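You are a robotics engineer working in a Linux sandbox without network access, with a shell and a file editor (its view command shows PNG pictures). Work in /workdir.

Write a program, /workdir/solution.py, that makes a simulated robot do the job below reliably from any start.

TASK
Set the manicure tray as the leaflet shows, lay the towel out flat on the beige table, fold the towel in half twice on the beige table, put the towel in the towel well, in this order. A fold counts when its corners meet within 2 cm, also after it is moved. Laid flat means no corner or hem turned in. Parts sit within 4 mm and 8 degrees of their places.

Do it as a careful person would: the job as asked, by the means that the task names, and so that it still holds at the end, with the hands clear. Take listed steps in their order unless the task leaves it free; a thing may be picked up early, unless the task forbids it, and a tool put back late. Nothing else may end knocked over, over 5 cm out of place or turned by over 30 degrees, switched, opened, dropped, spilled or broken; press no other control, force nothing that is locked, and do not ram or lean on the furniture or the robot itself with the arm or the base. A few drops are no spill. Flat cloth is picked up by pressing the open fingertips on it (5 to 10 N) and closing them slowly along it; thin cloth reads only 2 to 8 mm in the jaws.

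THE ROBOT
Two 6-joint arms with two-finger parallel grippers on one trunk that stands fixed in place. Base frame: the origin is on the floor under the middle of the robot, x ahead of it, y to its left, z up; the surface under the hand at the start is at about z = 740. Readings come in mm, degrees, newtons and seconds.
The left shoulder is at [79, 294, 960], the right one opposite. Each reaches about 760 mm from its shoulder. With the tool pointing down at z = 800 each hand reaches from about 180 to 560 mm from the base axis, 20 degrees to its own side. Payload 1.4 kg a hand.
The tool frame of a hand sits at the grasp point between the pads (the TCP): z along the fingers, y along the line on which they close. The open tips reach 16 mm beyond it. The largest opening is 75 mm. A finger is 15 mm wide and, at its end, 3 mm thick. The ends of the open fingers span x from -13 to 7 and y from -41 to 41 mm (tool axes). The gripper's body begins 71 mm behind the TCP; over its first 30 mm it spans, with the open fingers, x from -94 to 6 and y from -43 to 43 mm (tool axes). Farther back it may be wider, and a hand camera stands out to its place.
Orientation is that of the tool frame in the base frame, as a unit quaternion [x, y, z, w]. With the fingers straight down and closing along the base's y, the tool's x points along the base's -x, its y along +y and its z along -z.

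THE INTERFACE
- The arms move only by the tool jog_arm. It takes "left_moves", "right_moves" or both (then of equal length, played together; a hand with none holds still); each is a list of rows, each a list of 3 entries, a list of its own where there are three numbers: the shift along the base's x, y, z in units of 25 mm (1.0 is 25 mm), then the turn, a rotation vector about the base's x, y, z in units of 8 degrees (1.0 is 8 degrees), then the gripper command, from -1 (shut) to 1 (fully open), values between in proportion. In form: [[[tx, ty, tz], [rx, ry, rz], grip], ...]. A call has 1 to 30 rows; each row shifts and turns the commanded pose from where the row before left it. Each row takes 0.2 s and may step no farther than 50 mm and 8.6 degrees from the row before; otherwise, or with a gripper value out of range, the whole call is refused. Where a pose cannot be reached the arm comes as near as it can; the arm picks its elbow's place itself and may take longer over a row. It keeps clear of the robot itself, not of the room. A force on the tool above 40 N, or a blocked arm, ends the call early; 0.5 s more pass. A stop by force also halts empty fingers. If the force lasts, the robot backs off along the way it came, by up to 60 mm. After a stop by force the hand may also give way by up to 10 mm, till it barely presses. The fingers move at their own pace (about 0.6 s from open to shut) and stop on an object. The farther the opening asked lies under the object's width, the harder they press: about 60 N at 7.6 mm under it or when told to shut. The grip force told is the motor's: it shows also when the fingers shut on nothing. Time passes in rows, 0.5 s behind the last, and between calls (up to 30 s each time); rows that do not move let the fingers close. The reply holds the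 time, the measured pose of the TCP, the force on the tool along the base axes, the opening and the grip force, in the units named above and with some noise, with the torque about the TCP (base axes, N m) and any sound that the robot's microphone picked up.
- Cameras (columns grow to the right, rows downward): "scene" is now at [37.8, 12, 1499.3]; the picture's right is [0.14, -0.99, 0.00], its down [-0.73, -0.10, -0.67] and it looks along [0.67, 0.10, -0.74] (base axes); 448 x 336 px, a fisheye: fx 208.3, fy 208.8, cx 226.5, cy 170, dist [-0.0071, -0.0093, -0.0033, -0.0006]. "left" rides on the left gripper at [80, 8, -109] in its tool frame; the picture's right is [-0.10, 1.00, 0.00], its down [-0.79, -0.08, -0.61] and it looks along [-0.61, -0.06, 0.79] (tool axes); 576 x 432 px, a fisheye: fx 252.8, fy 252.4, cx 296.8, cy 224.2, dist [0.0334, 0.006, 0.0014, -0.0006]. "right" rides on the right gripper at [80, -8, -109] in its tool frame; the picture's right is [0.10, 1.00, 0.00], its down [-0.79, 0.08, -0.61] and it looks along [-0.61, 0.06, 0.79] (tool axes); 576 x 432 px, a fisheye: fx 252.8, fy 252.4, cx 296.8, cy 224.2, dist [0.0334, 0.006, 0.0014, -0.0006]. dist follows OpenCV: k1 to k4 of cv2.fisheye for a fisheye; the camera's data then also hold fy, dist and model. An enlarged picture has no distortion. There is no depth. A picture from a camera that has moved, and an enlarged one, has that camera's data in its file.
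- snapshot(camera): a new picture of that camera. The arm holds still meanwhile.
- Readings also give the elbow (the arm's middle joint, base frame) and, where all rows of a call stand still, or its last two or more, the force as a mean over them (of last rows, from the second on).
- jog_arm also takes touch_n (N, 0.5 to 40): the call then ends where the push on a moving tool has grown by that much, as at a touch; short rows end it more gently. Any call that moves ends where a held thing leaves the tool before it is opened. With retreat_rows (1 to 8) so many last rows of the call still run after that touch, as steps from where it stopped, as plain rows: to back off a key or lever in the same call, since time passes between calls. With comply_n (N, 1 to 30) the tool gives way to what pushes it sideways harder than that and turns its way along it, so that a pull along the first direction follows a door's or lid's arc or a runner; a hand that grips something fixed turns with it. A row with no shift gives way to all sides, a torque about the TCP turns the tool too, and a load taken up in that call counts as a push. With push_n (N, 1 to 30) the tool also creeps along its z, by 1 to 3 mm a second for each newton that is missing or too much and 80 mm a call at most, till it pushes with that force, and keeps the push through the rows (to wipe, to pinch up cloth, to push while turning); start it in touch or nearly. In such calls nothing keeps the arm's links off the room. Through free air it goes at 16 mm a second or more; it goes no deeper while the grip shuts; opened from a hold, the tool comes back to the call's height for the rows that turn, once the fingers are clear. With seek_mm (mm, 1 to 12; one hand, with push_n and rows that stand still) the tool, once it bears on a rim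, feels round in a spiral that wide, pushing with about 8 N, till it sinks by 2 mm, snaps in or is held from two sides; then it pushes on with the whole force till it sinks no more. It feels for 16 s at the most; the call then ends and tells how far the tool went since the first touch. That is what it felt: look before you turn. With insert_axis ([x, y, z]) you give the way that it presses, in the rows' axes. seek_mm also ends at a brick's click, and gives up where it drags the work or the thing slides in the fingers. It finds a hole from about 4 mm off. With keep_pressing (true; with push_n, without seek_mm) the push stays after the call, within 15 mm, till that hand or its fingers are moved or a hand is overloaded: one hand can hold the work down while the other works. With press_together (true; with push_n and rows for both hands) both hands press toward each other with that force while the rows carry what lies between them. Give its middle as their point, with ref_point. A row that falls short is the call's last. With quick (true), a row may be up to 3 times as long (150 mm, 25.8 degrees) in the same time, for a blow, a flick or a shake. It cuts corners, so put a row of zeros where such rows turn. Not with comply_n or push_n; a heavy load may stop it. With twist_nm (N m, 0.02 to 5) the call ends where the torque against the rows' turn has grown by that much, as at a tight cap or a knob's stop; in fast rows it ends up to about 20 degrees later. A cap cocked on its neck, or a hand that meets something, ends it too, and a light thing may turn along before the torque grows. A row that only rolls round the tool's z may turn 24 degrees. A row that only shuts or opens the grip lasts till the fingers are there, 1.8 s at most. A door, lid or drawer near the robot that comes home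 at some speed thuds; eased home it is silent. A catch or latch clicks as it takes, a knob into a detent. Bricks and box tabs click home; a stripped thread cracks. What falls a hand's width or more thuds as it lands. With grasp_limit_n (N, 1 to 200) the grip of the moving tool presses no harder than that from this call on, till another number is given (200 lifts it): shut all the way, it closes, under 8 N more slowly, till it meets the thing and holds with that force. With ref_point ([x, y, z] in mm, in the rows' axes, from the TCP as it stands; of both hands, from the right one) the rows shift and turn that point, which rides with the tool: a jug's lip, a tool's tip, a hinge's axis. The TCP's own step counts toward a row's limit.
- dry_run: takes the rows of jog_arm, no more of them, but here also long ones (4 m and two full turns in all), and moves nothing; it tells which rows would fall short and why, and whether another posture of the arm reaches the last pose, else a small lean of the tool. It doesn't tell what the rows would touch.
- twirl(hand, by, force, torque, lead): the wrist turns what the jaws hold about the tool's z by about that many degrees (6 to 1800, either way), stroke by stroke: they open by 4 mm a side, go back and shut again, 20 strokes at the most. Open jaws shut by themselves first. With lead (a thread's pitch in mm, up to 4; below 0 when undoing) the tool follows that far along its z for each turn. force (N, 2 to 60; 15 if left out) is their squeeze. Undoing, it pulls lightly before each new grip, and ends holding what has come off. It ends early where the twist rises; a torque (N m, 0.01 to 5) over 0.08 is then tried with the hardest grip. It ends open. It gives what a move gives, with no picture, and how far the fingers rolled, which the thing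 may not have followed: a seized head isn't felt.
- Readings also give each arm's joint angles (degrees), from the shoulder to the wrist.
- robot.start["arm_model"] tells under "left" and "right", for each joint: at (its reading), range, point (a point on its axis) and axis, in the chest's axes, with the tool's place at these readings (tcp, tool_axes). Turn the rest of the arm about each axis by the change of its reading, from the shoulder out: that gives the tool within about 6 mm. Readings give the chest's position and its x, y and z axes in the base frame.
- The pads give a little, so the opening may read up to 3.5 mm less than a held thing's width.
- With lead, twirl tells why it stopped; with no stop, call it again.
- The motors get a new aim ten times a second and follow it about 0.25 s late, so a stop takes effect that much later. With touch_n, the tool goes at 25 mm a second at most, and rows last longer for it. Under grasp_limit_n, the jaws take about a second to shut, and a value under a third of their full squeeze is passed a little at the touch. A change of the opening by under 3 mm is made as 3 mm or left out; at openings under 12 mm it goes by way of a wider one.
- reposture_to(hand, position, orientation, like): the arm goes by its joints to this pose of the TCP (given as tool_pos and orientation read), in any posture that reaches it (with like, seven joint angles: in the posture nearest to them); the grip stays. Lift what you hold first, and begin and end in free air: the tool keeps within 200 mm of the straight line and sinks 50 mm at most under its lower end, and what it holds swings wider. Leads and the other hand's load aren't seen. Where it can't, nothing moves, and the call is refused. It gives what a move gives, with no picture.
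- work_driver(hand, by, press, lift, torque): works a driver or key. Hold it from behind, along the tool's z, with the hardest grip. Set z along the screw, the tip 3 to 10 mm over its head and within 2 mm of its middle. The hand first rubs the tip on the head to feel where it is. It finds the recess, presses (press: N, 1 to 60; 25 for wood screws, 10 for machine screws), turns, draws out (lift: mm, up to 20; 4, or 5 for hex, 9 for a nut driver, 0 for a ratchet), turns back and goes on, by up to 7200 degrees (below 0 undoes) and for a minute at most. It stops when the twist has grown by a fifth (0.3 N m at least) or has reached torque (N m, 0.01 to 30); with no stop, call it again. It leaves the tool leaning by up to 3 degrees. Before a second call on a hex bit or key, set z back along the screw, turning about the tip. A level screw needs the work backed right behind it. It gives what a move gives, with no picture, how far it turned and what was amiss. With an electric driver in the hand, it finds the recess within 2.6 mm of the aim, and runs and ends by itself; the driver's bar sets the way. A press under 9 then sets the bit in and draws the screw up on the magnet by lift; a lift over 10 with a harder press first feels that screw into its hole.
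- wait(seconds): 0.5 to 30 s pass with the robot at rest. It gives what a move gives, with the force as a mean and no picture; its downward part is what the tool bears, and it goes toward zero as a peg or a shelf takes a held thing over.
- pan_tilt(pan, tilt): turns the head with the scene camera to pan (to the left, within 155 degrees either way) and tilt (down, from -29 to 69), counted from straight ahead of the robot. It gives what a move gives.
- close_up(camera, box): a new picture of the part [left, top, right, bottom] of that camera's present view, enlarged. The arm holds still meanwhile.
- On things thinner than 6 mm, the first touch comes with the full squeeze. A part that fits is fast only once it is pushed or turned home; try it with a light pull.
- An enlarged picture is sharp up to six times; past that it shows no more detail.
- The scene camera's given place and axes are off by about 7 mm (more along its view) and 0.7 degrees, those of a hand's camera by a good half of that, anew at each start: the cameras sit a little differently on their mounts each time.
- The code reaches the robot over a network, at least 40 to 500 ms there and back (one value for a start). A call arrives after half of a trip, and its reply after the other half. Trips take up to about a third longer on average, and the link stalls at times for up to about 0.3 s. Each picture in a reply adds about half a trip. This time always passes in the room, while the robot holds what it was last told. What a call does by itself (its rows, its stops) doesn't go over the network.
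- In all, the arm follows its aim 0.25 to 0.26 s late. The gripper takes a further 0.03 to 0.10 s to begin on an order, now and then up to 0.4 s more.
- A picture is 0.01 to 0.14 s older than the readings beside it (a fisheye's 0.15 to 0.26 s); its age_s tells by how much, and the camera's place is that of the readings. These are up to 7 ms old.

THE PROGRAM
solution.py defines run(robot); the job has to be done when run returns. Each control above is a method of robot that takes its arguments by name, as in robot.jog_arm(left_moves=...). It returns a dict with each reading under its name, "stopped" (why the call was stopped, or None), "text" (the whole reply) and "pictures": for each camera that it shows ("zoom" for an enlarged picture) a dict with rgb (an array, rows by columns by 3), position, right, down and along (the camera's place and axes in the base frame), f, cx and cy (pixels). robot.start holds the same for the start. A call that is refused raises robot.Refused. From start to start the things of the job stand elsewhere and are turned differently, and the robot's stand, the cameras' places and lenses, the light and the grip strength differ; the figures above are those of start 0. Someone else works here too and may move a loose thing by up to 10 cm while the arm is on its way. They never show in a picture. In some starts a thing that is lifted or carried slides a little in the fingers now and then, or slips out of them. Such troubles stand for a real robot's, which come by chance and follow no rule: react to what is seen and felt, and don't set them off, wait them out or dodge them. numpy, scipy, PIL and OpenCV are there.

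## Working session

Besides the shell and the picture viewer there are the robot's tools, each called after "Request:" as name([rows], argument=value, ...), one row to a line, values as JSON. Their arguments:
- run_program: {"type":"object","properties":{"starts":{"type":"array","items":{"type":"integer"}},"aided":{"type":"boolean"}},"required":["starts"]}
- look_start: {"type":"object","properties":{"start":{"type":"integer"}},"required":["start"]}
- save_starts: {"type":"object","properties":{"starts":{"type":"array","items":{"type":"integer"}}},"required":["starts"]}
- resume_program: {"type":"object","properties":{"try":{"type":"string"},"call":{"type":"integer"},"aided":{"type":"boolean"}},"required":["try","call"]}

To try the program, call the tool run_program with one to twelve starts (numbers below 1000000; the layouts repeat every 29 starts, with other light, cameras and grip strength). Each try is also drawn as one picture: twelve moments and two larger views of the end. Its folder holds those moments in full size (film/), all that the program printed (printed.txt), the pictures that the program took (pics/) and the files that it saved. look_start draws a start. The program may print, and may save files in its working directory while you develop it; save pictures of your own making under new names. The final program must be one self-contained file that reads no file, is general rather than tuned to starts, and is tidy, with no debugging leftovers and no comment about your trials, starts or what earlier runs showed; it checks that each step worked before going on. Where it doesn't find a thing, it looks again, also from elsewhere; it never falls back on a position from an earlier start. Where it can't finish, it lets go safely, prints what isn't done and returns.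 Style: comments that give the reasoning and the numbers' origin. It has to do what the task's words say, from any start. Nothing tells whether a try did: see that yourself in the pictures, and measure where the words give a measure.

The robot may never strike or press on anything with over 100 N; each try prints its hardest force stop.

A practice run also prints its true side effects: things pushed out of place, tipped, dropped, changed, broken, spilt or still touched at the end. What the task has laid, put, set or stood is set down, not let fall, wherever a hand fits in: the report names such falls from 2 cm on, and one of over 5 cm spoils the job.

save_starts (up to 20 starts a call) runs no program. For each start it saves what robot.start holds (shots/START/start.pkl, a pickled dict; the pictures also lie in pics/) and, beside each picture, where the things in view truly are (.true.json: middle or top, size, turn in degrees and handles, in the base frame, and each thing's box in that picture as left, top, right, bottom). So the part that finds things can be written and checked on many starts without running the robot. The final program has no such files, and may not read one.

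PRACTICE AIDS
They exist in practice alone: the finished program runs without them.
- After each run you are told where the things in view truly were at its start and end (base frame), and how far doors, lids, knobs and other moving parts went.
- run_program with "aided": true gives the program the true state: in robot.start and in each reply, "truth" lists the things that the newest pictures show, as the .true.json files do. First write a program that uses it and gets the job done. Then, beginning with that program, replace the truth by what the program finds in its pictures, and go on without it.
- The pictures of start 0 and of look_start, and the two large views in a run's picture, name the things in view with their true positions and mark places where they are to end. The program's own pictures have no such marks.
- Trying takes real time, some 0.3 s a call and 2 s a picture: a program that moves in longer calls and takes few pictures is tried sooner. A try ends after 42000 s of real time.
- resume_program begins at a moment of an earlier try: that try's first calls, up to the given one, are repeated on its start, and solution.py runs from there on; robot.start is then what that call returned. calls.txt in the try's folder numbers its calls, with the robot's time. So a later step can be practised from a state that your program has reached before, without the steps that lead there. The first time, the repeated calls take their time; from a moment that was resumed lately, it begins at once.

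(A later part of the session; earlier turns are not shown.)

```bash
cd /workdir && cat src/e_arm.py src/f_room.py
```

```text
class Trouble(Exception):
    """A step did not work; the caller looks again and retries, or gives up."""


class NoWay(Trouble):
    """A move was not begun, because no clear way for it was found."""


def between(a, b, t):
    """The pose a fraction t of the way from pose a to pose b."""
    return a[0] + (b[0] - a[0]) * t, rot(rotvec(b[1] @ a[1].T) * t) @ a[1]


def pose_gap(a, b):
    cos = (np.sum(a[1] * b[1]) - 1) / 2
    return np.linalg.norm(b[0] - a[0]), math.degrees(math.acos(max(-1.0, min(1.0, cos))))


def line(poses, step, turn=6.0):
    """Poses along straight lines through the given ones, one for each row of 0.2 s."""
    out = []
    for a, b in zip(poses[:-1], poses[1:]):
        mm, deg = pose_gap(a, b)
        n = int(max(mm / step, deg / turn)) + 1
        out += [between(a, b, (i + 1) / n) for i in range(n)]
    return out


def grip_for(opening):
    return float(np.clip(opening / 37.5 - 1, -1, 1))


# Friction leaves each joint about this many degrees behind its command, and each
# gives way like a spring of so many N m per radian; both were read off the arm.
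FRICTION_LAG = np.array([0.25, 1.1, 0.9, 0.7, 0.85, 0.85])
STIFFNESS = np.array([80.0, 80.0, 80.0, 10.0, 10.0, 10.0])
EMPTY = 1.5                                     # jaws that read less than this hold nothing
TIP = 16.0                                      # the fingertips' reach beyond the TCP
# Corrections of an arm, all found anew from pictures of the tray: six joint zeros, their
# play and their sag (degrees), the shift (mm) and lean (degrees) of the arm's foot, and the
# shift and turn of the camera on its mount. Their usual values, and their spread:
CORRECTION_START = np.r_[np.zeros(6), -0.16, -0.08, -0.03, -0.02, -0.12, -0.08,
                         -0.1, 0.25, 0.35, -0.85, -0.5, 0.0, 0.0, 0.0, 0.0, 0.0, -1.0, np.zeros(6)]
CORRECTION_SPREAD = np.r_[[3.0] * 6, [0.06] * 6, [0.3] * 6, [5.0] * 3, [0.4] * 2, [3.5] * 3, [0.35] * 3]


def corrected_joints(q, lean, fix):
    """True joint angles from those read: each joint sags in step with the weight's lever on it."""
    r = np.radians(q)
    pitch = r[1] + r[2] + r[3]
    lever = np.array([r[0], math.sin(r[1]), math.cos(r[1] + r[2]), math.sin(pitch), math.sin(r[4]) * math.cos(pitch),
                      math.sin(pitch) * math.sin(r[5]) + math.cos(pitch) * math.cos(r[5]) * math.sin(r[4])])
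    return q + fix[:6] + fix[6:12] * lean + fix[12:18] * lever


def footing(hand, fix):
    """Turn and shift that take the arm's own frame to the frame of the table."""
    foot, R = np.array([60.0, 300.0 * SIDE[hand], 900.0]), rx(fix[21]) @ ry(fix[22])
    return R, foot + fix[18:21] - R @ foot


def drive(plans, **options):
    """Plays commanded joint angles and grips, {arm: (commands, grips)}, for one arm or both."""
    arms = list(plans)
    todo = [{arm: (forward(arm.hand, plans[arm][0][k]), float(plans[arm][1][k])) for arm in arms}
            for k in range(len(plans[arms[0]][0]))]
    while todo:
        steps, last = [], {arm: (arm.command, arm.grip) for arm in arms}
        for step in todo:
            # A row may be 50 mm and 8.6 degrees long at the most.
            n = int(max(max(mm / 48.0, deg / 8.3) for mm, deg in (pose_gap(last[arm][0], step[arm][0]) for arm in arms))) + 1
            steps += [{arm: (between(last[arm][0], step[arm][0], (i + 1) / n), step[arm][1]) for arm in arms} for i in range(n)]
            last = step
        count = math.ceil(len(steps) / math.ceil(len(steps) / 30))
        moves = {arm.hand + "_moves": jog_rows(arm.command, [step[arm] for step in steps[:count]]) for arm in arms}
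        reply = arms[0].robot.jog_arm(**moves, **options)
        for arm in arms:
            arm.command, arm.grip = steps[count - 1][arm]
            arm.read(reply)
        why = reply.get("stopped") or next((text for name, text in reply.items() if "out of reach" in name), None)
        if why:
            for arm in (arms[0], arms[0].other):
                arm.resume(reply)
            # Cloth that settles in the jaws ends a call just as a thing that falls out does.
            if "left the tool" not in why or min(arm.opening for arm in arms) < EMPTY:
                raise Trouble("the arm stopped: %s" % why)
            count = int(re.search(r"row (\d+)", why).group(1))
        todo = steps[count:]


def allowed(ways):
    """Whether the robot's self-check passes these runs of true joint angles, {arm: joints}."""
    moves = {}
    for arm, joints in ways.items():
        picks = np.linspace(0, len(joints) - 1, min(len(joints), 30)).round().astype(int)
        moves[arm.hand + "_moves"] = jog_rows(arm.command, [(forward(arm.hand, arm.to_reading(joints[k])), arm.grip) for k in picks])
    try:
        return "would meet" not in arm.robot.dry_run(**moves)["text"]
    except arm.robot.Refused:
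        return True


def jog_rows(pose, steps):
    rows = []
    for (p, R), grip in steps:
        rows.append([((p - pose[0]) / 25).tolist(), (np.degrees(rotvec(R @ pose[1].T)) / 8).tolist(), grip])
        pose = p, R
    return rows


class Arm:
    """Moves one arm through true poses, making up for its reading errors and its friction."""

    def __init__(self, robot, hand):
        self.robot, self.hand, self.other = robot, hand, None
        self.set_fix(CORRECTION_START.copy())
        self.grip = 1.0
        self.load = np.zeros((0, 4))            # spheres (tool axes, radius) over what it carries
        self.command = self._read_pose(robot.start)
        self.lead = np.zeros(6)                 # how far the command runs ahead of each joint
        self.read(robot.start)
        view = View(robot.start["pictures"][hand])
        p, R = self.command
        self.mount = R.T @ (view.p - p), R.T @ view.R

    def set_fix(self, fix):
        self.fix, self.foot = fix, footing(self.hand, fix)

    def _read_pose(self, reply):
        return (np.array(reply[self.hand + "_tool_pos"], float),
                Rotation.from_quat(reply[self.hand + "_orientation"]).as_matrix())

    def read(self, reply):
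        self.reply = {name: value for name, value in reply.items() if name.startswith(self.hand)}
        self.q = inverse(self.hand, *self._read_pose(reply))
        self.lag = inverse(self.hand, *self.command) - self.q
        self.opening = float(reply[self.hand + "_opening"])
        self.force = np.array(reply[self.hand + "_contact_force"], float)

    def resume(self, reply):
        """A stop of either arm leaves both commands unknown; gives the present pose as a new one."""
        self.command, self.lead = self._read_pose(reply), np.zeros(6)
        try:
            reply = self.robot.reposture_to(hand=self.hand, position=self.command[0].tolist(),
                                            orientation=list(reply[self.hand + "_orientation"]),
                                            like=list(reply[self.hand + "_joint angles"]))
        except self.robot.Refused:
            pass
        self.read(reply)

    @property
    def lean(self):
        """Which way each joint's play is taken up, from -1 to 1."""
        return np.clip(self.lag / (0.6 * FRICTION_LAG), -1, 1)

    def joints(self):
        return corrected_joints(self.q, self.lean, self.fix)

    def forward(self, q):
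        p, axes = forward(self.hand, np.asarray(q))
        return p @ self.foot[0].T + self.foot[1], self.foot[0] @ axes

    def inverse(self, p, axes):
        return inverse(self.hand, (p - self.foot[1]) @ self.foot[0], self.foot[0].T @ axes)

    def pose(self):
        return self.forward(self.joints())

    def heading(self, p):
        return math.degrees(math.atan2(p[1] - 300.0 * SIDE[self.hand], p[0] - 60.0))

    def camera_in_tool(self, fix=None):
        fix = self.fix if fix is None else fix
        return self.mount[0] + fix[23:26], rot(np.radians(fix[26:29])) @ self.mount[1]

    def to_reading(self, q_true, lean=0.0):
        return q_true - (corrected_joints(q_true, lean, self.fix) - q_true)

    def margin(self, q):
        """Degrees left to the nearest joint limit at true joint angles, less for poses out of reach."""
        return joint_margin(q - self.fix[:6])

    def commands(self, joints, start=None):
        """Commands that lead each joint through true angles by most of its friction lag."""
        out, last = [], self.joints() if start is None else start
        for q in joints:
            moving = np.abs(q - last) > 0.04
            self.lead = np.where(moving, 0.8 * FRICTION_LAG * np.sign(q - last), self.lead)
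            last = np.where(moving, q, last)
            out.append(np.clip(self.to_reading(q, self.lead / FRICTION_LAG) + self.lead, JOINT_LOW + [1, 1, 20, 1, 1, 1], JOINT_HIGH - 1))
        return out

    def play(self, joints, opening=None, still=1, **options):
        commands = self.commands(joints)
        commands += commands[-1:] * still
        drive({self: (commands, [self.grip if opening is None else grip_for(opening)] * len(commands))}, **options)

    def solve(self, poses):
        joints = self.inverse(*map(np.array, zip(*poses)))
        if self.margin(joints).min() < -2:
            raise NoWay("a pose on the way is out of reach")
        return list(joints)

    def through(self, poses, step=25.0, turn=6.0, opening=None, still=1, **options):
        """Straight lines from where the tool is through true poses; step is mm a row."""
        self.play(self.solve(line([self.pose()] + list(poses), step, turn)), opening, still, **options)

    def curve(self, corners, step=35.0, start=None):
        """Joint angles on straight lines in joint space, easing in and out."""
        joints, last = [], self.joints() if start is None else start
        for q in corners:
            mm, deg = pose_gap(forward(self.hand, last), forward(self.hand, q))
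            n = int(1.3 * max(mm / step, deg / 7.0, np.abs(q - last).max() / 8.0)) + 1
            joints += [last + (q - last) * (k - 0.08 * math.sin(2 * math.pi * k)) for k in np.arange(1, n + 1) / n]
            last = q
        return joints

    def swing(self, corners, opening=None, step=35.0):
        self.play(self.curve(corners, step), opening)

    def settle(self, p, R, mm=0.8, tries=5):
        """Brings the tool at rest to a true pose in free air, joint by joint."""
        want = self.solve([(p, R)])[0]
        for _ in range(tries):
            far, deg = pose_gap(self.pose(), (p, R))
            if far < mm and deg < 0.6 * mm:
                break
            miss = want - self.joints()
            # A joint that is already pulled the right way needs only the missing
            # angle; one that has to turn back must cross its dead band first.
            pulled = self.lag * np.sign(miss) > 0.6 * FRICTION_LAG
            lead = np.where(pulled, self.lag, 0.8 * FRICTION_LAG * np.sign(miss))
            there = np.abs(miss) < np.array([0.05, 0.05, 0.06, 0.12, 0.15, 0.25])
            self.lead = np.where(there, 0.7 * self.lag, lead)
            drive({self: ([self.q + np.where(there, 0.0, miss) + self.lead] * 2, [self.grip] * 2)})
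        return pose_gap(self.pose(), (p, R))[0]

    def pressing(self, force):
        """How far each joint's command must run ahead to push with this force at the fingertips."""
        q = self.joints()
        p, R = self.forward(q + np.vstack([np.zeros(6), 0.01 * np.eye(6)]))
        tips = p + R[..., 2] * TIP
        torque = (tips[1:] - tips[0]) @ np.asarray(force, float) / math.radians(0.01) / 1000
        return np.degrees(torque / STIFFNESS)

    def jaws(self, opening, rows=2, **options):
        """Sets the opening in mm while the arm holds still."""
        self.grip = grip_for(opening)
        still = [[[0, 0, 0], [0, 0, 0], self.grip]] * rows
        self.read(self.robot.jog_arm(**{self.hand + "_moves": still}, **options))
        return self.opening

    def _placed(self, pic):
        view = View(pic)
        p, R = self.pose()
        mount_p, mount_R = self.camera_in_tool()
        view.p, view.R = p + R @ mount_p, R @ mount_R
        return view

    def look(self):
        """A picture from the hand's camera, with the camera's corrected place."""
        return self._placed(self.robot.snapshot(camera=self.hand)["pictures"][self.hand])

    def look_closely(self, view, points, border=12):
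        """An enlarged picture of the part of a view that holds these points."""
        box = box_around(view, points, border, 96)
        return self._placed(self.robot.close_up(camera=self.hand, box=box)["pictures"]["zoom"])


def box_around(view, points, border, least):
    """A square box inside the picture; least is the side at which enlarging stays sharp."""
    px = view.project(points)
    low, high = px.min(0), px.max(0)
    size = np.array(view.rgb.shape[1::-1], float)
    half = min(max((high - low).max() / 2 + border, least / 2), size.min() / 2 - 1)
    middle = np.clip((low + high) / 2, half, size - half - 1)
    return [int(round(v)) for v in np.r_[middle - half, middle + half]]


def hand_shape():
    """Spheres (x, y, z, radius; tool axes) over the shut gripper, and how each moves as it opens.

    A finger is a wedge: its back edge slants to x = -94 and it thickens from 3 to 33 mm."""
    spheres = []
    for z, back in ((16, -9), (8, -14), (-1, -21), (-10, -30), (-19, -40), (-28, -52), (-37, -70), (-46, -94), (-57, -94)):
        for x in np.linspace(back, 6, int((6 - back) / 13) + 2):
            spheres += [(x, side * y, z, 0, side) for y in (0, 3 + 0.4 * (16 - z)) for side in (-0.5, 0.5)]
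    spheres = [(x, 2 * y, z, r, side) for x, y, z, r, side in spheres]
    spheres += [(x, y, -73, 14, 0) for x in (-82, -56, -30, -6) for y in (-33, -11, 11, 33)]       # rail
    spheres += [(-44, 0, z, 31, 0) for z in (-100, -130, -160)] + [(-82, 0, -100, 18, 0)]          # motors
    spheres += [(x, 0, -124, 12, 0) for x in (10, 35, 60)] + [(88, y, -120, 17, 0) for y in (-8, 8)]  # camera
    return np.array(spheres, float)


HAND_SHAPE = hand_shape()


def arm_shapes(arm, joints, opening):
    """Spheres over the hand, what it carries and the links, for each set of joint angles.

    The centres come twice: where they truly are, and where the robot reads them to be."""
    own = np.vstack([HAND_SHAPE[:, :3] + HAND_SHAPE[:, 4:] * [0, opening, 0], arm.load[:, :3]])
    both = np.array([joints, np.subtract(joints, arm.fix[:6])])
    p, R, (shoulder, elbow, joint, wrist, outward) = forward(arm.hand, both, links=True)
    links = [wrist + 35 * outward, wrist + 62 * outward, joint, joint + 45 * outward, (shoulder + 2 * elbow) / 3]
    links += [elbow + t * (joint - elbow) for t in (0.0, 0.2, 0.4, 0.6, 0.8)]
    centres = np.concatenate([own @ np.swapaxes(R, -1, -2) + p[..., None, :], np.stack(links, -2)], -2)
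    centres[0] = centres[0] @ arm.foot[0].T + arm.foot[1]
    return centres, np.r_[HAND_SHAPE[:, 3], arm.load[:, 3], 36, 36, 44, 36, 44, 52, 48, 44, 42, 42]


def gaps_to(solids, centres, radii):
    gaps, middles = np.full(len(centres), 999.0), centres[:, :len(HAND_SHAPE)].mean(1)
    for solid in solids:
        # The whole hand lies within 170 mm of its middle; farther things can only meet the links.
        near = solid.distance(middles) < 230
        gaps = np.minimum(gaps, (solid.distance(centres[:, -10:]) - radii[-10:]).min(1))
        if near.any():
            gaps[near] = np.minimum(gaps[near], (solid.distance(centres[near]) - radii).min(1))
    return gaps


def gaps_between(shapes, other):
    """Gaps from many postures of one arm to one of the other, less 10 mm for their sway.

    The robot's self-check keeps a hand some 20 to 30 mm farther off the other arm's links."""
    def coarse(centres, radii):
        # Every fifth of the fingers' points will do for this.
        some = (radii > 0) | (np.arange(len(radii)) % 5 == 0)
        return centres[..., some, :], (radii + np.r_[np.zeros(len(radii) - 10), [16] * 5, [26] * 5])[some]

    (own, radii), (far, far_radii) = coarse(*shapes), coarse(*other)
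    apart = [(spatial.distance.cdist(a.reshape(-1, 3), b) - far_radii).min(1) for a, b in zip(own, far)]
    return (np.min(apart, 0).reshape(-1, len(radii)) - radii).min(1) - 10


class Solid:
    """A box, or a cylinder about its own z, that the arms keep clear of."""

    def __init__(self, centre, R, half, cylinder=False):
        self.centre, self.R, self.half, self.cylinder = np.array(centre, float), R, np.array(half, float), cylinder

    def distance(self, points):
        d = np.abs((points - self.centre) @ self.R)
        if self.cylinder:
            d = np.stack([np.hypot(d[..., 0], d[..., 1]) - self.half[0], d[..., 2] - self.half[2]], -1)
        else:
            d = d - self.half
        return np.linalg.norm(np.maximum(d, 0), axis=-1) + np.minimum(d.max(-1), 0)


def upright_box(low, high):
    return Solid((np.array(low) + high) / 2, np.eye(3), (np.array(high) - low) / 2)


class Room:
    """What stands around the arms, and ways between it."""

    def __init__(self, arms):
        self.arms = arms
        self.solids = {}
        self.caution = 0.0
        # The robot's own beam, mast and arm feet, as far as its self-check keeps an arm off them.
        self.body = [upright_box([-100, -440, 745], [163, 440, 856]), Solid([10, 0, 1200], np.eye(3), [63, 63, 400], True)]
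        self.body += [Solid([60, 300 * side, 920], np.eye(3), [60, 60, 75], True) for side in SIDE.values()]

    @contextlib.contextmanager
    def careful(self, mm):
        """Meanwhile every gap counts as so much less; for ways that the self-check has refused."""
        self.caution = mm
        try:
            yield
        finally:
            self.caution = 0.0

    def other_arm(self, arm):
        centres, radii = arm_shapes(arm.other, [arm.other.joints()], arm.other.opening)
        return centres[:, 0], radii

    def gaps(self, arm, joints, opening, skip=()):
        """For each set of joint angles the least distance to anything, the other arm included."""
        gaps, shapes = self.gaps_to_things(arm, joints, opening, skip)
        return np.minimum(gaps, gaps_between(shapes, self.other_arm(arm)) - self.caution)

    def gaps_to_things(self, arm, joints, opening, skip=()):
        (centres, read), radii = shapes = arm_shapes(arm, joints, opening)
        # The fingertips have to work near the table, so there the gap counts from their
        # own level: it is only asked that the rest of the hand stays higher up.
        slack = np.zeros(len(radii))
        slack[:len(HAND_SHAPE)] = np.clip(HAND_SHAPE[:, 2] + 40, 0, 56) * 0.5
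        slack[len(HAND_SHAPE):len(HAND_SHAPE) + len(arm.load)] = 30
        # The self-check goes by the joints' readings, not by their true angles.
        return np.min([(centres[..., 2] - radii + slack).min(1) - TABLE_Z,
                       gaps_to([solid for name, solid in self.solids.items() if name not in skip], centres, radii) - self.caution / 3,
                       gaps_to(self.body, centres, radii) + 12, gaps_to(self.body, read, radii) - 4 - self.caution], 0), shapes

    def route(self, arm, goal, opening, start=None, skip=(), keep=25.0):
        """Corners in joint space of a short way to goal that keeps so many mm off things.

        The shortest way through a set of likely and random postures is tried leg by leg."""
        start = arm.joints() if start is None else start
        ends = self.gaps(arm, [start, goal], opening, skip)
        ends_p = arm.forward([start, goal])[0]

        def clear(joints):
            away = np.linalg.norm(arm.forward(joints)[0][:, None] - ends_p, axis=2)
            need = np.minimum(keep, (np.minimum(ends, 12.0) - 3.0 + 0.1 * away).min(1))
            return self.gaps(arm, joints, opening, skip) >= need

        def raised(q, mm):
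            p, R = arm.forward(q)
            for lean in (0, 15, 30):
                heading = rz(arm.heading(p))
                up = arm.inverse(p + mm * UP, heading @ ry(-lean) @ heading.T @ R)
                if arm.margin(up) > 2:
                    return up
            return q

        if clear(arm.curve([goal], 25.0, start)).all():
            return [goal]
        rng = np.random.default_rng(0)
        vias = [raised(q, mm) for q in (start, (start + goal) / 2, goal) for mm in (40, 90, 160)]
        vias += [np.array([q[0], -10, -5, -20, 0, q[5]]) for q in (start, goal)]
        vias += [start + (goal - start) * rng.uniform() + rng.normal(0, 0.3 + k / 70, 6) * [20, 20, 20, 25, 20, 40]
                 - [0, 12, 0, 0, 0, 0] for k in range(90)]
        vias += [arm.inverse(p + rng.normal(0, 50, 3) + 50 * UP, R) for p, R in map(arm.forward, (start, goal)) for _ in range(25)]
        vias = np.array(vias)[arm.margin(np.array(vias)) > 2]
        nodes = np.vstack([start, goal, vias[clear(vias)]])
        cost = spatial.distance.squareform(spatial.distance.pdist(nodes * [1, 1, 1, 0.6, 0.6, 0.3]) + 8.0)
        tried = set()
        for _ in range(60):
            before = csgraph.dijkstra(cost, indices=1, return_predecessors=True)[1]
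            if before[0] < 0:
                break
            way = [0]
            while way[-1] != 1:
                way.append(before[way[-1]])
            for a, b in zip(way[:-1], way[1:]):
                if (a, b) not in tried and not clear(arm.curve([nodes[b]], 25.0, nodes[a])).all():
                    cost[a, b] = cost[b, a] = 0.0
                    break
                tried.add((a, b))
            else:
                return list(nodes[way[1:]])
        if keep < 25:
            raise NoWay("no clear way for the %s arm" % arm.hand)
        first, last = (self.way_out(arm, q, opening, skip) for q in (start, goal))
        return first[1:] + self.route(arm, last[-1], opening, first[-1], skip, 12.0) + last[-2::-1]

    def way_out(self, arm, q, opening, skip):
        """Small steps out of a tight place, each to where the arm is freest."""
        rng, way, gap = np.random.default_rng(0), [q], self.gaps(arm, [q], opening, skip)[0]
        for _ in range(14):
            tries = np.array([t for t in way[-1] + rng.normal(0, 1, (60, 6)) * [1.2, 1.5, 2, 3, 3, 4] if arm.margin(t) > 0] or way[-1:])
            gaps = self.gaps(arm, tries, opening, skip)
            if gap > 50 or gaps.max() <= gap:
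                break
            way, gap = way + [tries[gaps.argmax()]], gaps.max()
        return way

    def travel(self, arm, goal, opening=None, step=35.0, skip=(), then=()):
        """Goes to goal on a way that the self-check passes, as it must the joint angles that then follow."""
        for caution in (0.0, 12.0, 30.0):
            with self.careful(caution):
                corners = self.route(arm, goal, max(arm.opening, opening or 0.0), skip=skip)
            if allowed({arm: arm.curve(corners, step) + list(then)}):
                return arm.swing(corners, opening, step)
        raise NoWay("the %s arm would meet the robot itself" % arm.hand)
```

```bash
cd /workdir && cat src/g_rig.py src/d_tray.py
```

```text
def tray_pose(place):
    """Axes and origin of the tray from its x, y and turn."""
    return rz(place[2]), np.array([place[0], place[1], TABLE_Z])


def fit_tray(view, place, filled=(), search=0.0):
    R, p = tray_pose(place)
    fit = TrayFit(view, view.R.T @ R, view.R.T @ (p - view.p), filled)
    return (fit.search(search) if search else fit).refine()


def tray_place(fit):
    """The x, y and turn of the tray that a fit stands for."""
    R, p = fit.view.R @ fit.R, fit.view.p + fit.view.R @ fit.t
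    return np.array([p[0], p[1], math.degrees(math.atan2(R[1, 0], R[0, 0]))])


class Plan:
    """A picture redrawn from straight above, true for things at height z."""

    def __init__(self, view, low, high, z, mm=1.0):
        self.low, self.mm = np.array(low, float), mm
        x, y = np.meshgrid(np.arange(low[0], high[0], mm), np.arange(low[1], high[1], mm))
        self.xy = np.dstack([x, y])
        px = view.project(np.dstack([x, y, np.full_like(x, z)]))
        self.seen = view.inside(px)
        self.rgb = cv2.remap(view.rgb, px.astype(np.float32), None, cv2.INTER_LINEAR)

    def to_mm(self, px):
        return self.low + np.asarray(px, float) * self.mm

    def to_px(self, xy):
        return (np.asarray(xy, float)[..., :2] - self.low) / self.mm


class Rig:
    """Both arms and the head camera, brought to one frame by pictures of the tray."""

    def __init__(self, robot):
        self.robot = robot
        self.arms = {hand: Arm(robot, hand) for hand in SIDE}
        self.arms["left"].other, self.arms["right"].other = self.arms["right"], self.arms["left"]
        self.head_fix = np.zeros(3), np.eye(3)
        self.tray = None
        self.wide = None
        self.room = Room(self.arms)
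        self.front = self.side = None

    def rest_joints(self, hand):
        """Raised and drawn back, where the arm hides nothing from the head camera."""
        return np.array([0.0, -45.0, 5.0, -35.0, 0.0, 0.0])

    def _head_view(self, pic):
        view = View(pic)
        view.p, view.R = view.p + view.R @ self.head_fix[0], view.R @ self.head_fix[1]
        return view

    def overview(self):
        self.wide = self._head_view(self.robot.snapshot(camera="scene")["pictures"]["scene"])
        return self.wide

    def close_view(self, points, border=4):
        box = box_around(self.wide, points, border, 74)
        return self._head_view(self.robot.close_up(camera="scene", box=box)["pictures"]["zoom"])

    def table_colour(self):
        """Log colour of the bare table: the commonest colour in front of the robot."""
        plan = Plan(self.wide, (270, -600), (600, 400), TABLE_Z, 6.0)
        colours = log_colour(plan.rgb[plan.seen])
        chroma = colours[:, :2] - colours[:, 1:]
        near = np.linalg.norm(chroma[::10, None] - chroma[None], axis=2) < 0.05
        return np.median(colours[near[near.sum(1).argmax()]], 0)

    def tray_corners(self, place=None):
        R, p = tray_pose(self.tray if place is None else place)
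        return np.array([[a * TRAY_HALF[0], b * TRAY_HALF[1], TRAY_TOP]
                         for a, b in ((-1, -1), (1, -1), (1, 1), (-1, 1))]) @ R.T + p

    def find_tray(self, filled=()):
        """Finds the tray anywhere on the table from the head; returns its fit."""
        self.overview()
        plan = Plan(self.wide, (150, -500), (800, 450), TABLE_Z + TRAY_TOP, 4.0)
        c = log_colour(plan.rgb) - self.table_colour()
        # Wood is 0.33 warmer than the table; everything else here is cooler or far redder.
        wood = (np.abs(warmth(c) - 0.42) < 0.25) & (np.abs(c[..., 0] - c[..., 1] - 0.15) < 0.2)
        wood = wood.astype(np.float32)
        grid = np.dstack(np.meshgrid(np.arange(-55, 56), np.arange(-55, 56))) * plan.mm
        best = -1e9
        for turn in range(0, 180, 3):
            beyond = (np.abs(grid @ rz(turn)[:2, :2]) - TRAY_HALF).max(2)
            score = cv2.filter2D(wood, -1, (beyond < 0) - 1.0 * ((beyond > 4) & (beyond < 24)))
            if score.max() > best:
                best = score.max()
                place = np.r_[plan.to_mm(np.unravel_index(score.argmax(), score.shape)[::-1]), turn]
        view = self.close_view(self.tray_corners(place))
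        fits = [fit_tray(view, place + [0, 0, flip + d], filled).refine((14, 9, 6, 4, 3, 2, 2))
                for flip in (0, 180) for d in (-3, 0, 3)]
        fit = max(fits, key=lambda f: f.count)
        if fit.share < 0.55 or fit.count < 180:
            raise Trouble("the tray is not in view")
        return fit

    def find_table(self):
        """Finds the table's front and left edges, and with them the wall and the window sill.

        The wall stands 15 mm behind the left edge; the sill juts out by 50 mm."""
        view = self.close_view(np.array([[150.0, 100.0, TABLE_Z], [150.0, 620.0, TABLE_Z], [750.0, 620.0, TABLE_Z]]))
        plan = Plan(view, (120, 120), (700, 660), TABLE_Z, 2.0)
        c = cv2.GaussianBlur(log_colour(plan.rgb), (0, 0), 0.8)
        x, y = plan.xy[0, :, 0], plan.xy[:, 0, 1]
        # The grey wall is about 0.25 cooler than the table.
        cooler = np.median(warmth(c[:-8, x > 300]) - warmth(c[8:, x > 300]), 1) * (y[4:-4] > 340)
        if cooler.max() < 0.08:
            raise Trouble("the table's edge is not in view")
        self.side = float(y[4:-4][cooler > 0.9 * cooler.max()].mean()) - 4
        # In front, the table's rim is the last step from dark to light; beyond it only shadows vary.
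        light = c[y < self.side - 20].mean(2)
        lighter = np.percentile(light[:, 6:] - light[:, :-6], 35, axis=0) * (x[3:-3] < 340)
        peaks = (lighter == ndimage.maximum_filter1d(lighter, 7)) & (lighter > min(0.15, 0.9 * lighter.max()))
        self.front = float(x[3:-3][peaks].max())
        self.room.solids["wall"] = upright_box([-600, self.side + 12, 0], [1500, self.side + 500, 2500])
        self.room.solids["sill"] = upright_box([-600, self.side - 38, 985], [self.front + 200, self.side + 500, 1035])

    def set_tray(self, place):
        self.tray = place
        R, p = tray_pose(place)
        self.room.solids["tray"] = Solid(p, R, np.r_[TRAY_HALF, TRAY_TOP])

    def survey_poses(self, hand):
        """Varied poses, well above everything, from which the hand camera sees the tray."""
        rng, side, found = np.random.default_rng(0), SIDE[hand], []
        for _ in range(900):
            p = np.array([rng.uniform(230, 480), self.tray[1] + side * rng.uniform(-40, 260), rng.uniform(915, 960)])
            heading = math.degrees(math.atan2(p[1] - 300 * side, p[0] - 60))
            R = tool_R(heading, rng.uniform(-15, 30), rng.uniform(-20, 20)) @ rz(rng.uniform(-90, 90))
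            mount_p, mount_R = self.arms[hand].mount
            eye = p + R @ mount_p
            seen = (self.tray_corners() - eye) @ R @ mount_R
            # In the camera's axes the gripper hides what lies below the picture's middle.
            across, down = np.degrees(np.arctan2(seen[:, :2], seen[:, 2:])).T
            if (joint_margin(inverse(hand, p, R)) > 6 and eye[2] > 960 and max(eye[1], p[1], (p - R @ TCP_FROM_WRIST)[1]) < 300 and np.abs(across).max() < 62
                    and down.min() > -52 and down.mean() < -8):
                found.append(inverse(hand, p, R))
        found = [q for q, gap in zip(found, self.room.gaps(self.arms[hand], found, 75.0) if found else ()) if gap > 35]
        if len(found) < 12:
            raise Trouble("the tray cannot be seen from the %s hand" % hand)
        found, chosen = np.array(found), [0]
        scaled = found / found.std(0)
        while len(chosen) < 12:
            chosen.append(int(np.linalg.norm(scaled[:, None] - scaled[chosen], axis=2).min(1).argmax()))
        tour, left = [self.arms[hand].joints()], [found[i] for i in chosen]
        while left:
            tour.append(left.pop(int(np.argmin([np.linalg.norm(q - tour[-1]) for q in left]))))
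        return tour[1:]

    def _solve(self, samples):
        """Least squares for the tray's place and both arms' corrections."""
        hands, n = list(SIDE), len(CORRECTION_START)

        def misfit(x):
            tray_R, tray_p = tray_pose(x[:3])
            out = [(x[:3] - self.tray) / [15.0, 15.0, 1.5]]
            fixes = {hand: x[3 + i * n:3 + (i + 1) * n] for i, hand in enumerate(hands)}
            feet = {hand: footing(hand, fixes[hand]) for hand in hands}
            out += [(fix - CORRECTION_START) / CORRECTION_SPREAD for fix in fixes.values()]
            for hand, q, lean, fit_R, fit_t in samples:
                p, R = forward(hand, corrected_joints(q, lean, fixes[hand]))
                foot_R, foot_t = feet[hand]
                p, R = foot_R @ p + foot_t, foot_R @ R
                mount_p, mount_R = self.arms[hand].camera_in_tool(fixes[hand])
                seen_R = tray_R @ fit_R.T @ mount_R.T
                seen_p = tray_p - tray_R @ fit_R.T @ fit_t - seen_R @ mount_p
                # One picture tells the tool's pose to about 0.6 mm and 0.12 degrees.
                turn = seen_R @ R.T
                out += [(p - seen_p) / 0.6, np.degrees((turn - turn.T)[[2, 0, 1], [1, 2, 0]] / 2) / 0.12]
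            return np.concatenate(out)

        start = np.concatenate([self.tray] + [self.arms[hand].fix for hand in hands])
        result = optimize.least_squares(misfit, start, loss="soft_l1", f_scale=2.0, max_nfev=25, x_scale="jac")
        self.tray = result.x[:3]
        for i, hand in enumerate(hands):
            self.arms[hand].set_fix(result.x[3 + i * n:3 + (i + 1) * n])
        return 0.6 * np.linalg.norm(result.fun[3 + 2 * n:].reshape(-1, 6)[:, :3], axis=1)

    def _fix_head(self, fit):
        """Shifts and turns the head camera on its mount so that it sees the tray where it is."""
        view = fit.view
        R, p = tray_pose(self.tray)
        given_R, given_t = view.R.T @ R, view.R.T @ (p - view.p)
        turn = rotvec(fit.R @ given_R.T)
        seen = np.r_[fit.t - rot(turn) @ given_t, turn]
        # The mount is off by about 7 mm and 0.7 degrees; edges err together, hence the 0.1.
        prior = np.diag([1 / 7.0 ** 2] * 3 + [1 / 0.012 ** 2] * 3)
        d = np.linalg.solve(0.1 * fit.info + prior, 0.1 * fit.info @ seen)
        shift, turn = -rot(d[3:]).T @ d[:3], rot(d[3:]).T
        self.head_fix = self.head_fix[0] + self.head_fix[1] @ shift, self.head_fix[1] @ turn

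    def go_rest(self, hand):
        arm = self.arms[hand]
        if np.abs(arm.joints() - self.rest_joints(hand)).max() > 5:
            self.room.travel(arm, self.rest_joints(hand), step=45.0)
        # In free air friction explains 7 mm and 3.5 degrees; more means that the record of the command is off.
        if (np.array(pose_gap(arm.command, forward(hand, arm.q))) > (9.0, 4.5)).any():
            print("DBG resync", hand, pose_gap(arm.command, forward(hand, arm.q)))
            arm.resume(arm.reply)

    def rest_both(self):
        """The right arm goes first, as it may pen the left one in at the wall; else the other way round."""
        try:
            self.go_rest("right")
        except Trouble:
            self.go_rest("left")
            self.go_rest("right")
        self.go_rest("left")

    def calibrate(self):
        self.robot.pan_tilt(pan=0, tilt=60)
        self.rest_both()
        for _ in range(3):
            before = self.tray = tray_place(self.find_tray())
            samples = []
            for hand, arm in self.arms.items():
                for q in self.survey_poses(hand):
                    try:
                        self.room.travel(arm, q)
                    except Trouble:
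                        continue
                    arm.jaws(75, rows=2)
                    fit = fit_tray(arm.look(), before, search=7.0)
                    if fit.share > 0.65 and fit.count > 170:
                        samples.append((hand, arm.q, arm.lean, fit.R, fit.t))
                self.go_rest(hand)
            fit = self.find_tray()
            moved = np.abs(wrap(tray_place(fit) - before)) > [3.0, 3.0, 0.7]
            enough = all(sum(s[0] == hand for s in samples) >= 6 for hand in SIDE)
            if enough and not moved.any():
                misses = self._solve(samples)
                self.samples = samples
                self._fix_head(fit)
                print("DBG calib", len(samples), np.round(misses, 1), self.tray, before)
                self.overview()
                self.set_tray(self.tray)
                self.find_table()
                return
        raise Trouble("the cameras could not be set against the tray")


# The tray in its own axes (origin on the table under its middle, the holes
# toward +y), measured in rectified close-ups: x, y, half width, half length
# (None for a round hole). Which part goes where is the leaflet's "from above".
TRAY_HALF = np.array([115.0, 155.0])
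TRAY_TOP, TRAY_FLOOR = 24.0, 6.0
WELL_CENTRE, WELL_HALF = np.array([0.0, -62.0]), np.array([109.0, 87.0])
HOLES = {
    "lotion": (-82.0, 122.0, 19.0, None), "cleanser": (-18.0, 122.0, 16.0, None),
    "block": (38.0, 122.0, 13.7, 13.7), "file": (90.0, 122.0, 9.2, 3.2),
    "cup": (-76.0, 60.0, 24.5, None), "jar": (-10.0, 60.0, 21.0, None),
    "pot": (46.0, 60.0, 14.8, None), "pusher": (94.0, 60.0, 7.0, None)}


def outline(x, y, a, b, gap=4.0):
    """Points on a circle or a rectangle, with their outward directions."""
    if b is None:
        t = np.linspace(0, 2 * np.pi, int(2 * np.pi * a / gap) + 6, endpoint=False)
        n = np.stack([np.cos(t), np.sin(t)], 1)
        return np.array([x, y]) + a * n, n
    pts, out = [], []
    for nx, ny in ((1, 0), (-1, 0), (0, 1), (0, -1)):
        half = b if nx else a
        k = int(2 * half / gap) + 1
        s = (np.arange(k) + 0.5) / k * 2 * (half - 1) - (half - 1)
        pts.append(np.array([x + nx * a, y + ny * b]) + s[:, None] * [abs(ny), abs(nx)])
        out.append(np.tile([nx, ny], (k, 1)))
    return np.vstack(pts), np.vstack(out).astype(float)


def tray_edges(eye, filled=()):
    """Edge points of the tray seen from eye (tray axes), outward directions, and
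    whether each is on the outside (wood against table) or a rim (dark against lit)."""
    shapes = [outline(*h) for name, h in HOLES.items() if name not in filled]
    shapes.append(outline(*WELL_CENTRE, *WELL_HALF, gap=8.0))
    rims = sum(len(p) for p, _ in shapes)
    shapes.append(outline(0.0, 0.0, *TRAY_HALF, gap=8.0))
    p, n = np.vstack([p for p, _ in shapes]), np.vstack([n for _, n in shapes])
    outside = np.arange(len(p)) >= rims
    wall_in_view = outside & (((eye[:2] - p) * n).sum(1) > 0)
    return np.c_[p, np.where(wall_in_view, 0.0, TRAY_TOP)], np.c_[n, np.zeros(len(n))], outside


def warmth(log_rgb):
    return log_rgb[..., 0] - log_rgb[..., 2]


class TrayFit:
    """Pose of the tray in a camera's axes (X = R @ P + t), fitted to its edges."""

    def __init__(self, view, R, t, filled=()):
        self.view, self.R, self.t, self.filled = view, R, t, filled
        self.image = cv2.GaussianBlur(log_colour(view.rgb), (0, 0), 0.6)
        top = np.array([[x, y, TRAY_TOP] for x in range(-100, 101, 10) for y in (-110, -60, -10, 92)])
        px = view.pixels(top @ R.T + t)
        colours = sample(self.image, px[view.inside(px)]) if view.inside(px).any() else np.zeros((1, 3))
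        self.wood = np.percentile(warmth(colours), 70)
        self.share, self.count, self.info, self.rms = 0.0, 0, np.zeros((6, 6)), 9.0

    def _edges(self):
        P, N, outside = tray_edges(-self.R.T @ self.t, self.filled)
        X = P @ self.R.T + self.t
        px, n = edge_normals(self.view, X, np.cross(N, UP) @ self.R.T, N @ self.R.T)
        ok = self.view.inside(px, 4) & (X[:, 2] > 0.45 * np.linalg.norm(X, axis=1))
        return P[ok], X[ok], px[ok], n[ok], outside[ok]

    def _scores(self, px, n, outside, reach, width=2):
        s, c = profiles(self.image, px, n, reach + width * 0.5 + 0.5)
        inner, outer = c[:, :-2 * width], c[:, 2 * width:]
        d = outer - inner
        wood_in = warmth(inner) > self.wood - 0.27
        wood_out = warmth(outer) > self.wood - 0.27
        lit = outer.mean(2) > 3.6
        # Steps of plain brightness: those of its logarithm peak on an edge's dark side.
        light = np.exp(c.mean(2))
        step = (light[:, 2 * width:] - light[:, :-2 * width]) / light.mean(1, keepdims=True)
        rim = step * (wood_in & wood_out & lit)
        side = np.minimum(-1.5 * warmth(d), 1.0) * (wood_in & lit & (np.abs(outer[..., 1] - outer[..., 0] + 0.1) < 0.25))
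        return s[width:-width], np.where(outside[:, None], side, rim), wood_in | wood_out

    def search(self, degrees):
        """Coarse start: try turns of the camera, which is what the arm's readings miss most."""
        P, X, px, n, outside = self._edges()
        if len(P) < 30:
            return self
        blur = cv2.GaussianBlur(self.image, (0, 0), 2.0 * self.view.f[0] / 250)
        wood = cv2.erode((warmth(self.image) > self.wood - 0.45).astype(np.float32), np.ones((5, 5)))
        maps = [blur.mean(2), -1.5 * warmth(blur)]
        grad = [np.dstack([cv2.Sobel(m, cv2.CV_32F, 1, 0), cv2.Sobel(m, cv2.CV_32F, 0, 1)]) for m in maps]
        grad[0] *= wood[..., None]
        steps = np.arange(-degrees, degrees + 0.1, 0.75)
        best = -1e9
        for roll in np.arange(-degrees, degrees + 0.1, 2.0):
            turns = np.array([rz(roll) @ rx(a) @ ry(b) for a in steps for b in steps])
            q = self.view.pixels(np.einsum("kij,nj->kni", turns, X[::2]))
            g = np.where(outside[::2, None], sample(grad[1], q), sample(grad[0], q))
            score = (np.clip((g * n[::2]).sum(2), -0.1, 0.4) * self.view.inside(q)).sum(1)
            if score.max() > best:
                best, turn = score.max(), turns[score.argmax()]
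        self.R, self.t = turn @ self.R, turn @ self.t
        return self

    def refine(self, reaches=(9, 6, 4, 3, 2, 2)):
        # The prior is weak (30 mm, 6 degrees); it only holds what the edges leave open.
        prior = np.diag([1 / 30.0 ** 2] * 3 + [1 / 0.1 ** 2] * 3)
        moved = np.zeros(6)
        for reach in reaches:
            P, X, px, n, outside = self._edges()
            if len(P) < 30:
                return self
            s, score, woody = self._scores(px, n, outside, reach)
            off, strength = best_peaks(s, score * np.exp(-0.3 * (s / reach) ** 2))
            ok = strength > 0.07
            if ok.sum() < 25:
                return self
            J = pose_jacobian(self.view, X, n, np.zeros(3))
            w = np.clip(strength[ok] / 0.25, 0, 1) * np.where(outside[ok], 0.5, 1.0)
            d, H, e = robust_step(J[ok], off[ok], w, prior, moved, max(1.0, reach / 2))
            moved += d
            self.R, self.t = rot(d[3:]) @ self.R, rot(d[3:]) @ self.t + d[:3]
        good = np.abs(e) < 1.0
        self.count, self.info = int(good.sum()), H
        self.share = self.count / max(1, woody.any(1).sum())
        self.rms = float(np.sqrt(np.mean(e[good] ** 2))) if good.any() else 9.0
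        self.found = (P[ok], px[ok] + off[ok, None] * n[ok], n[ok], e, outside[ok])
        return self
```

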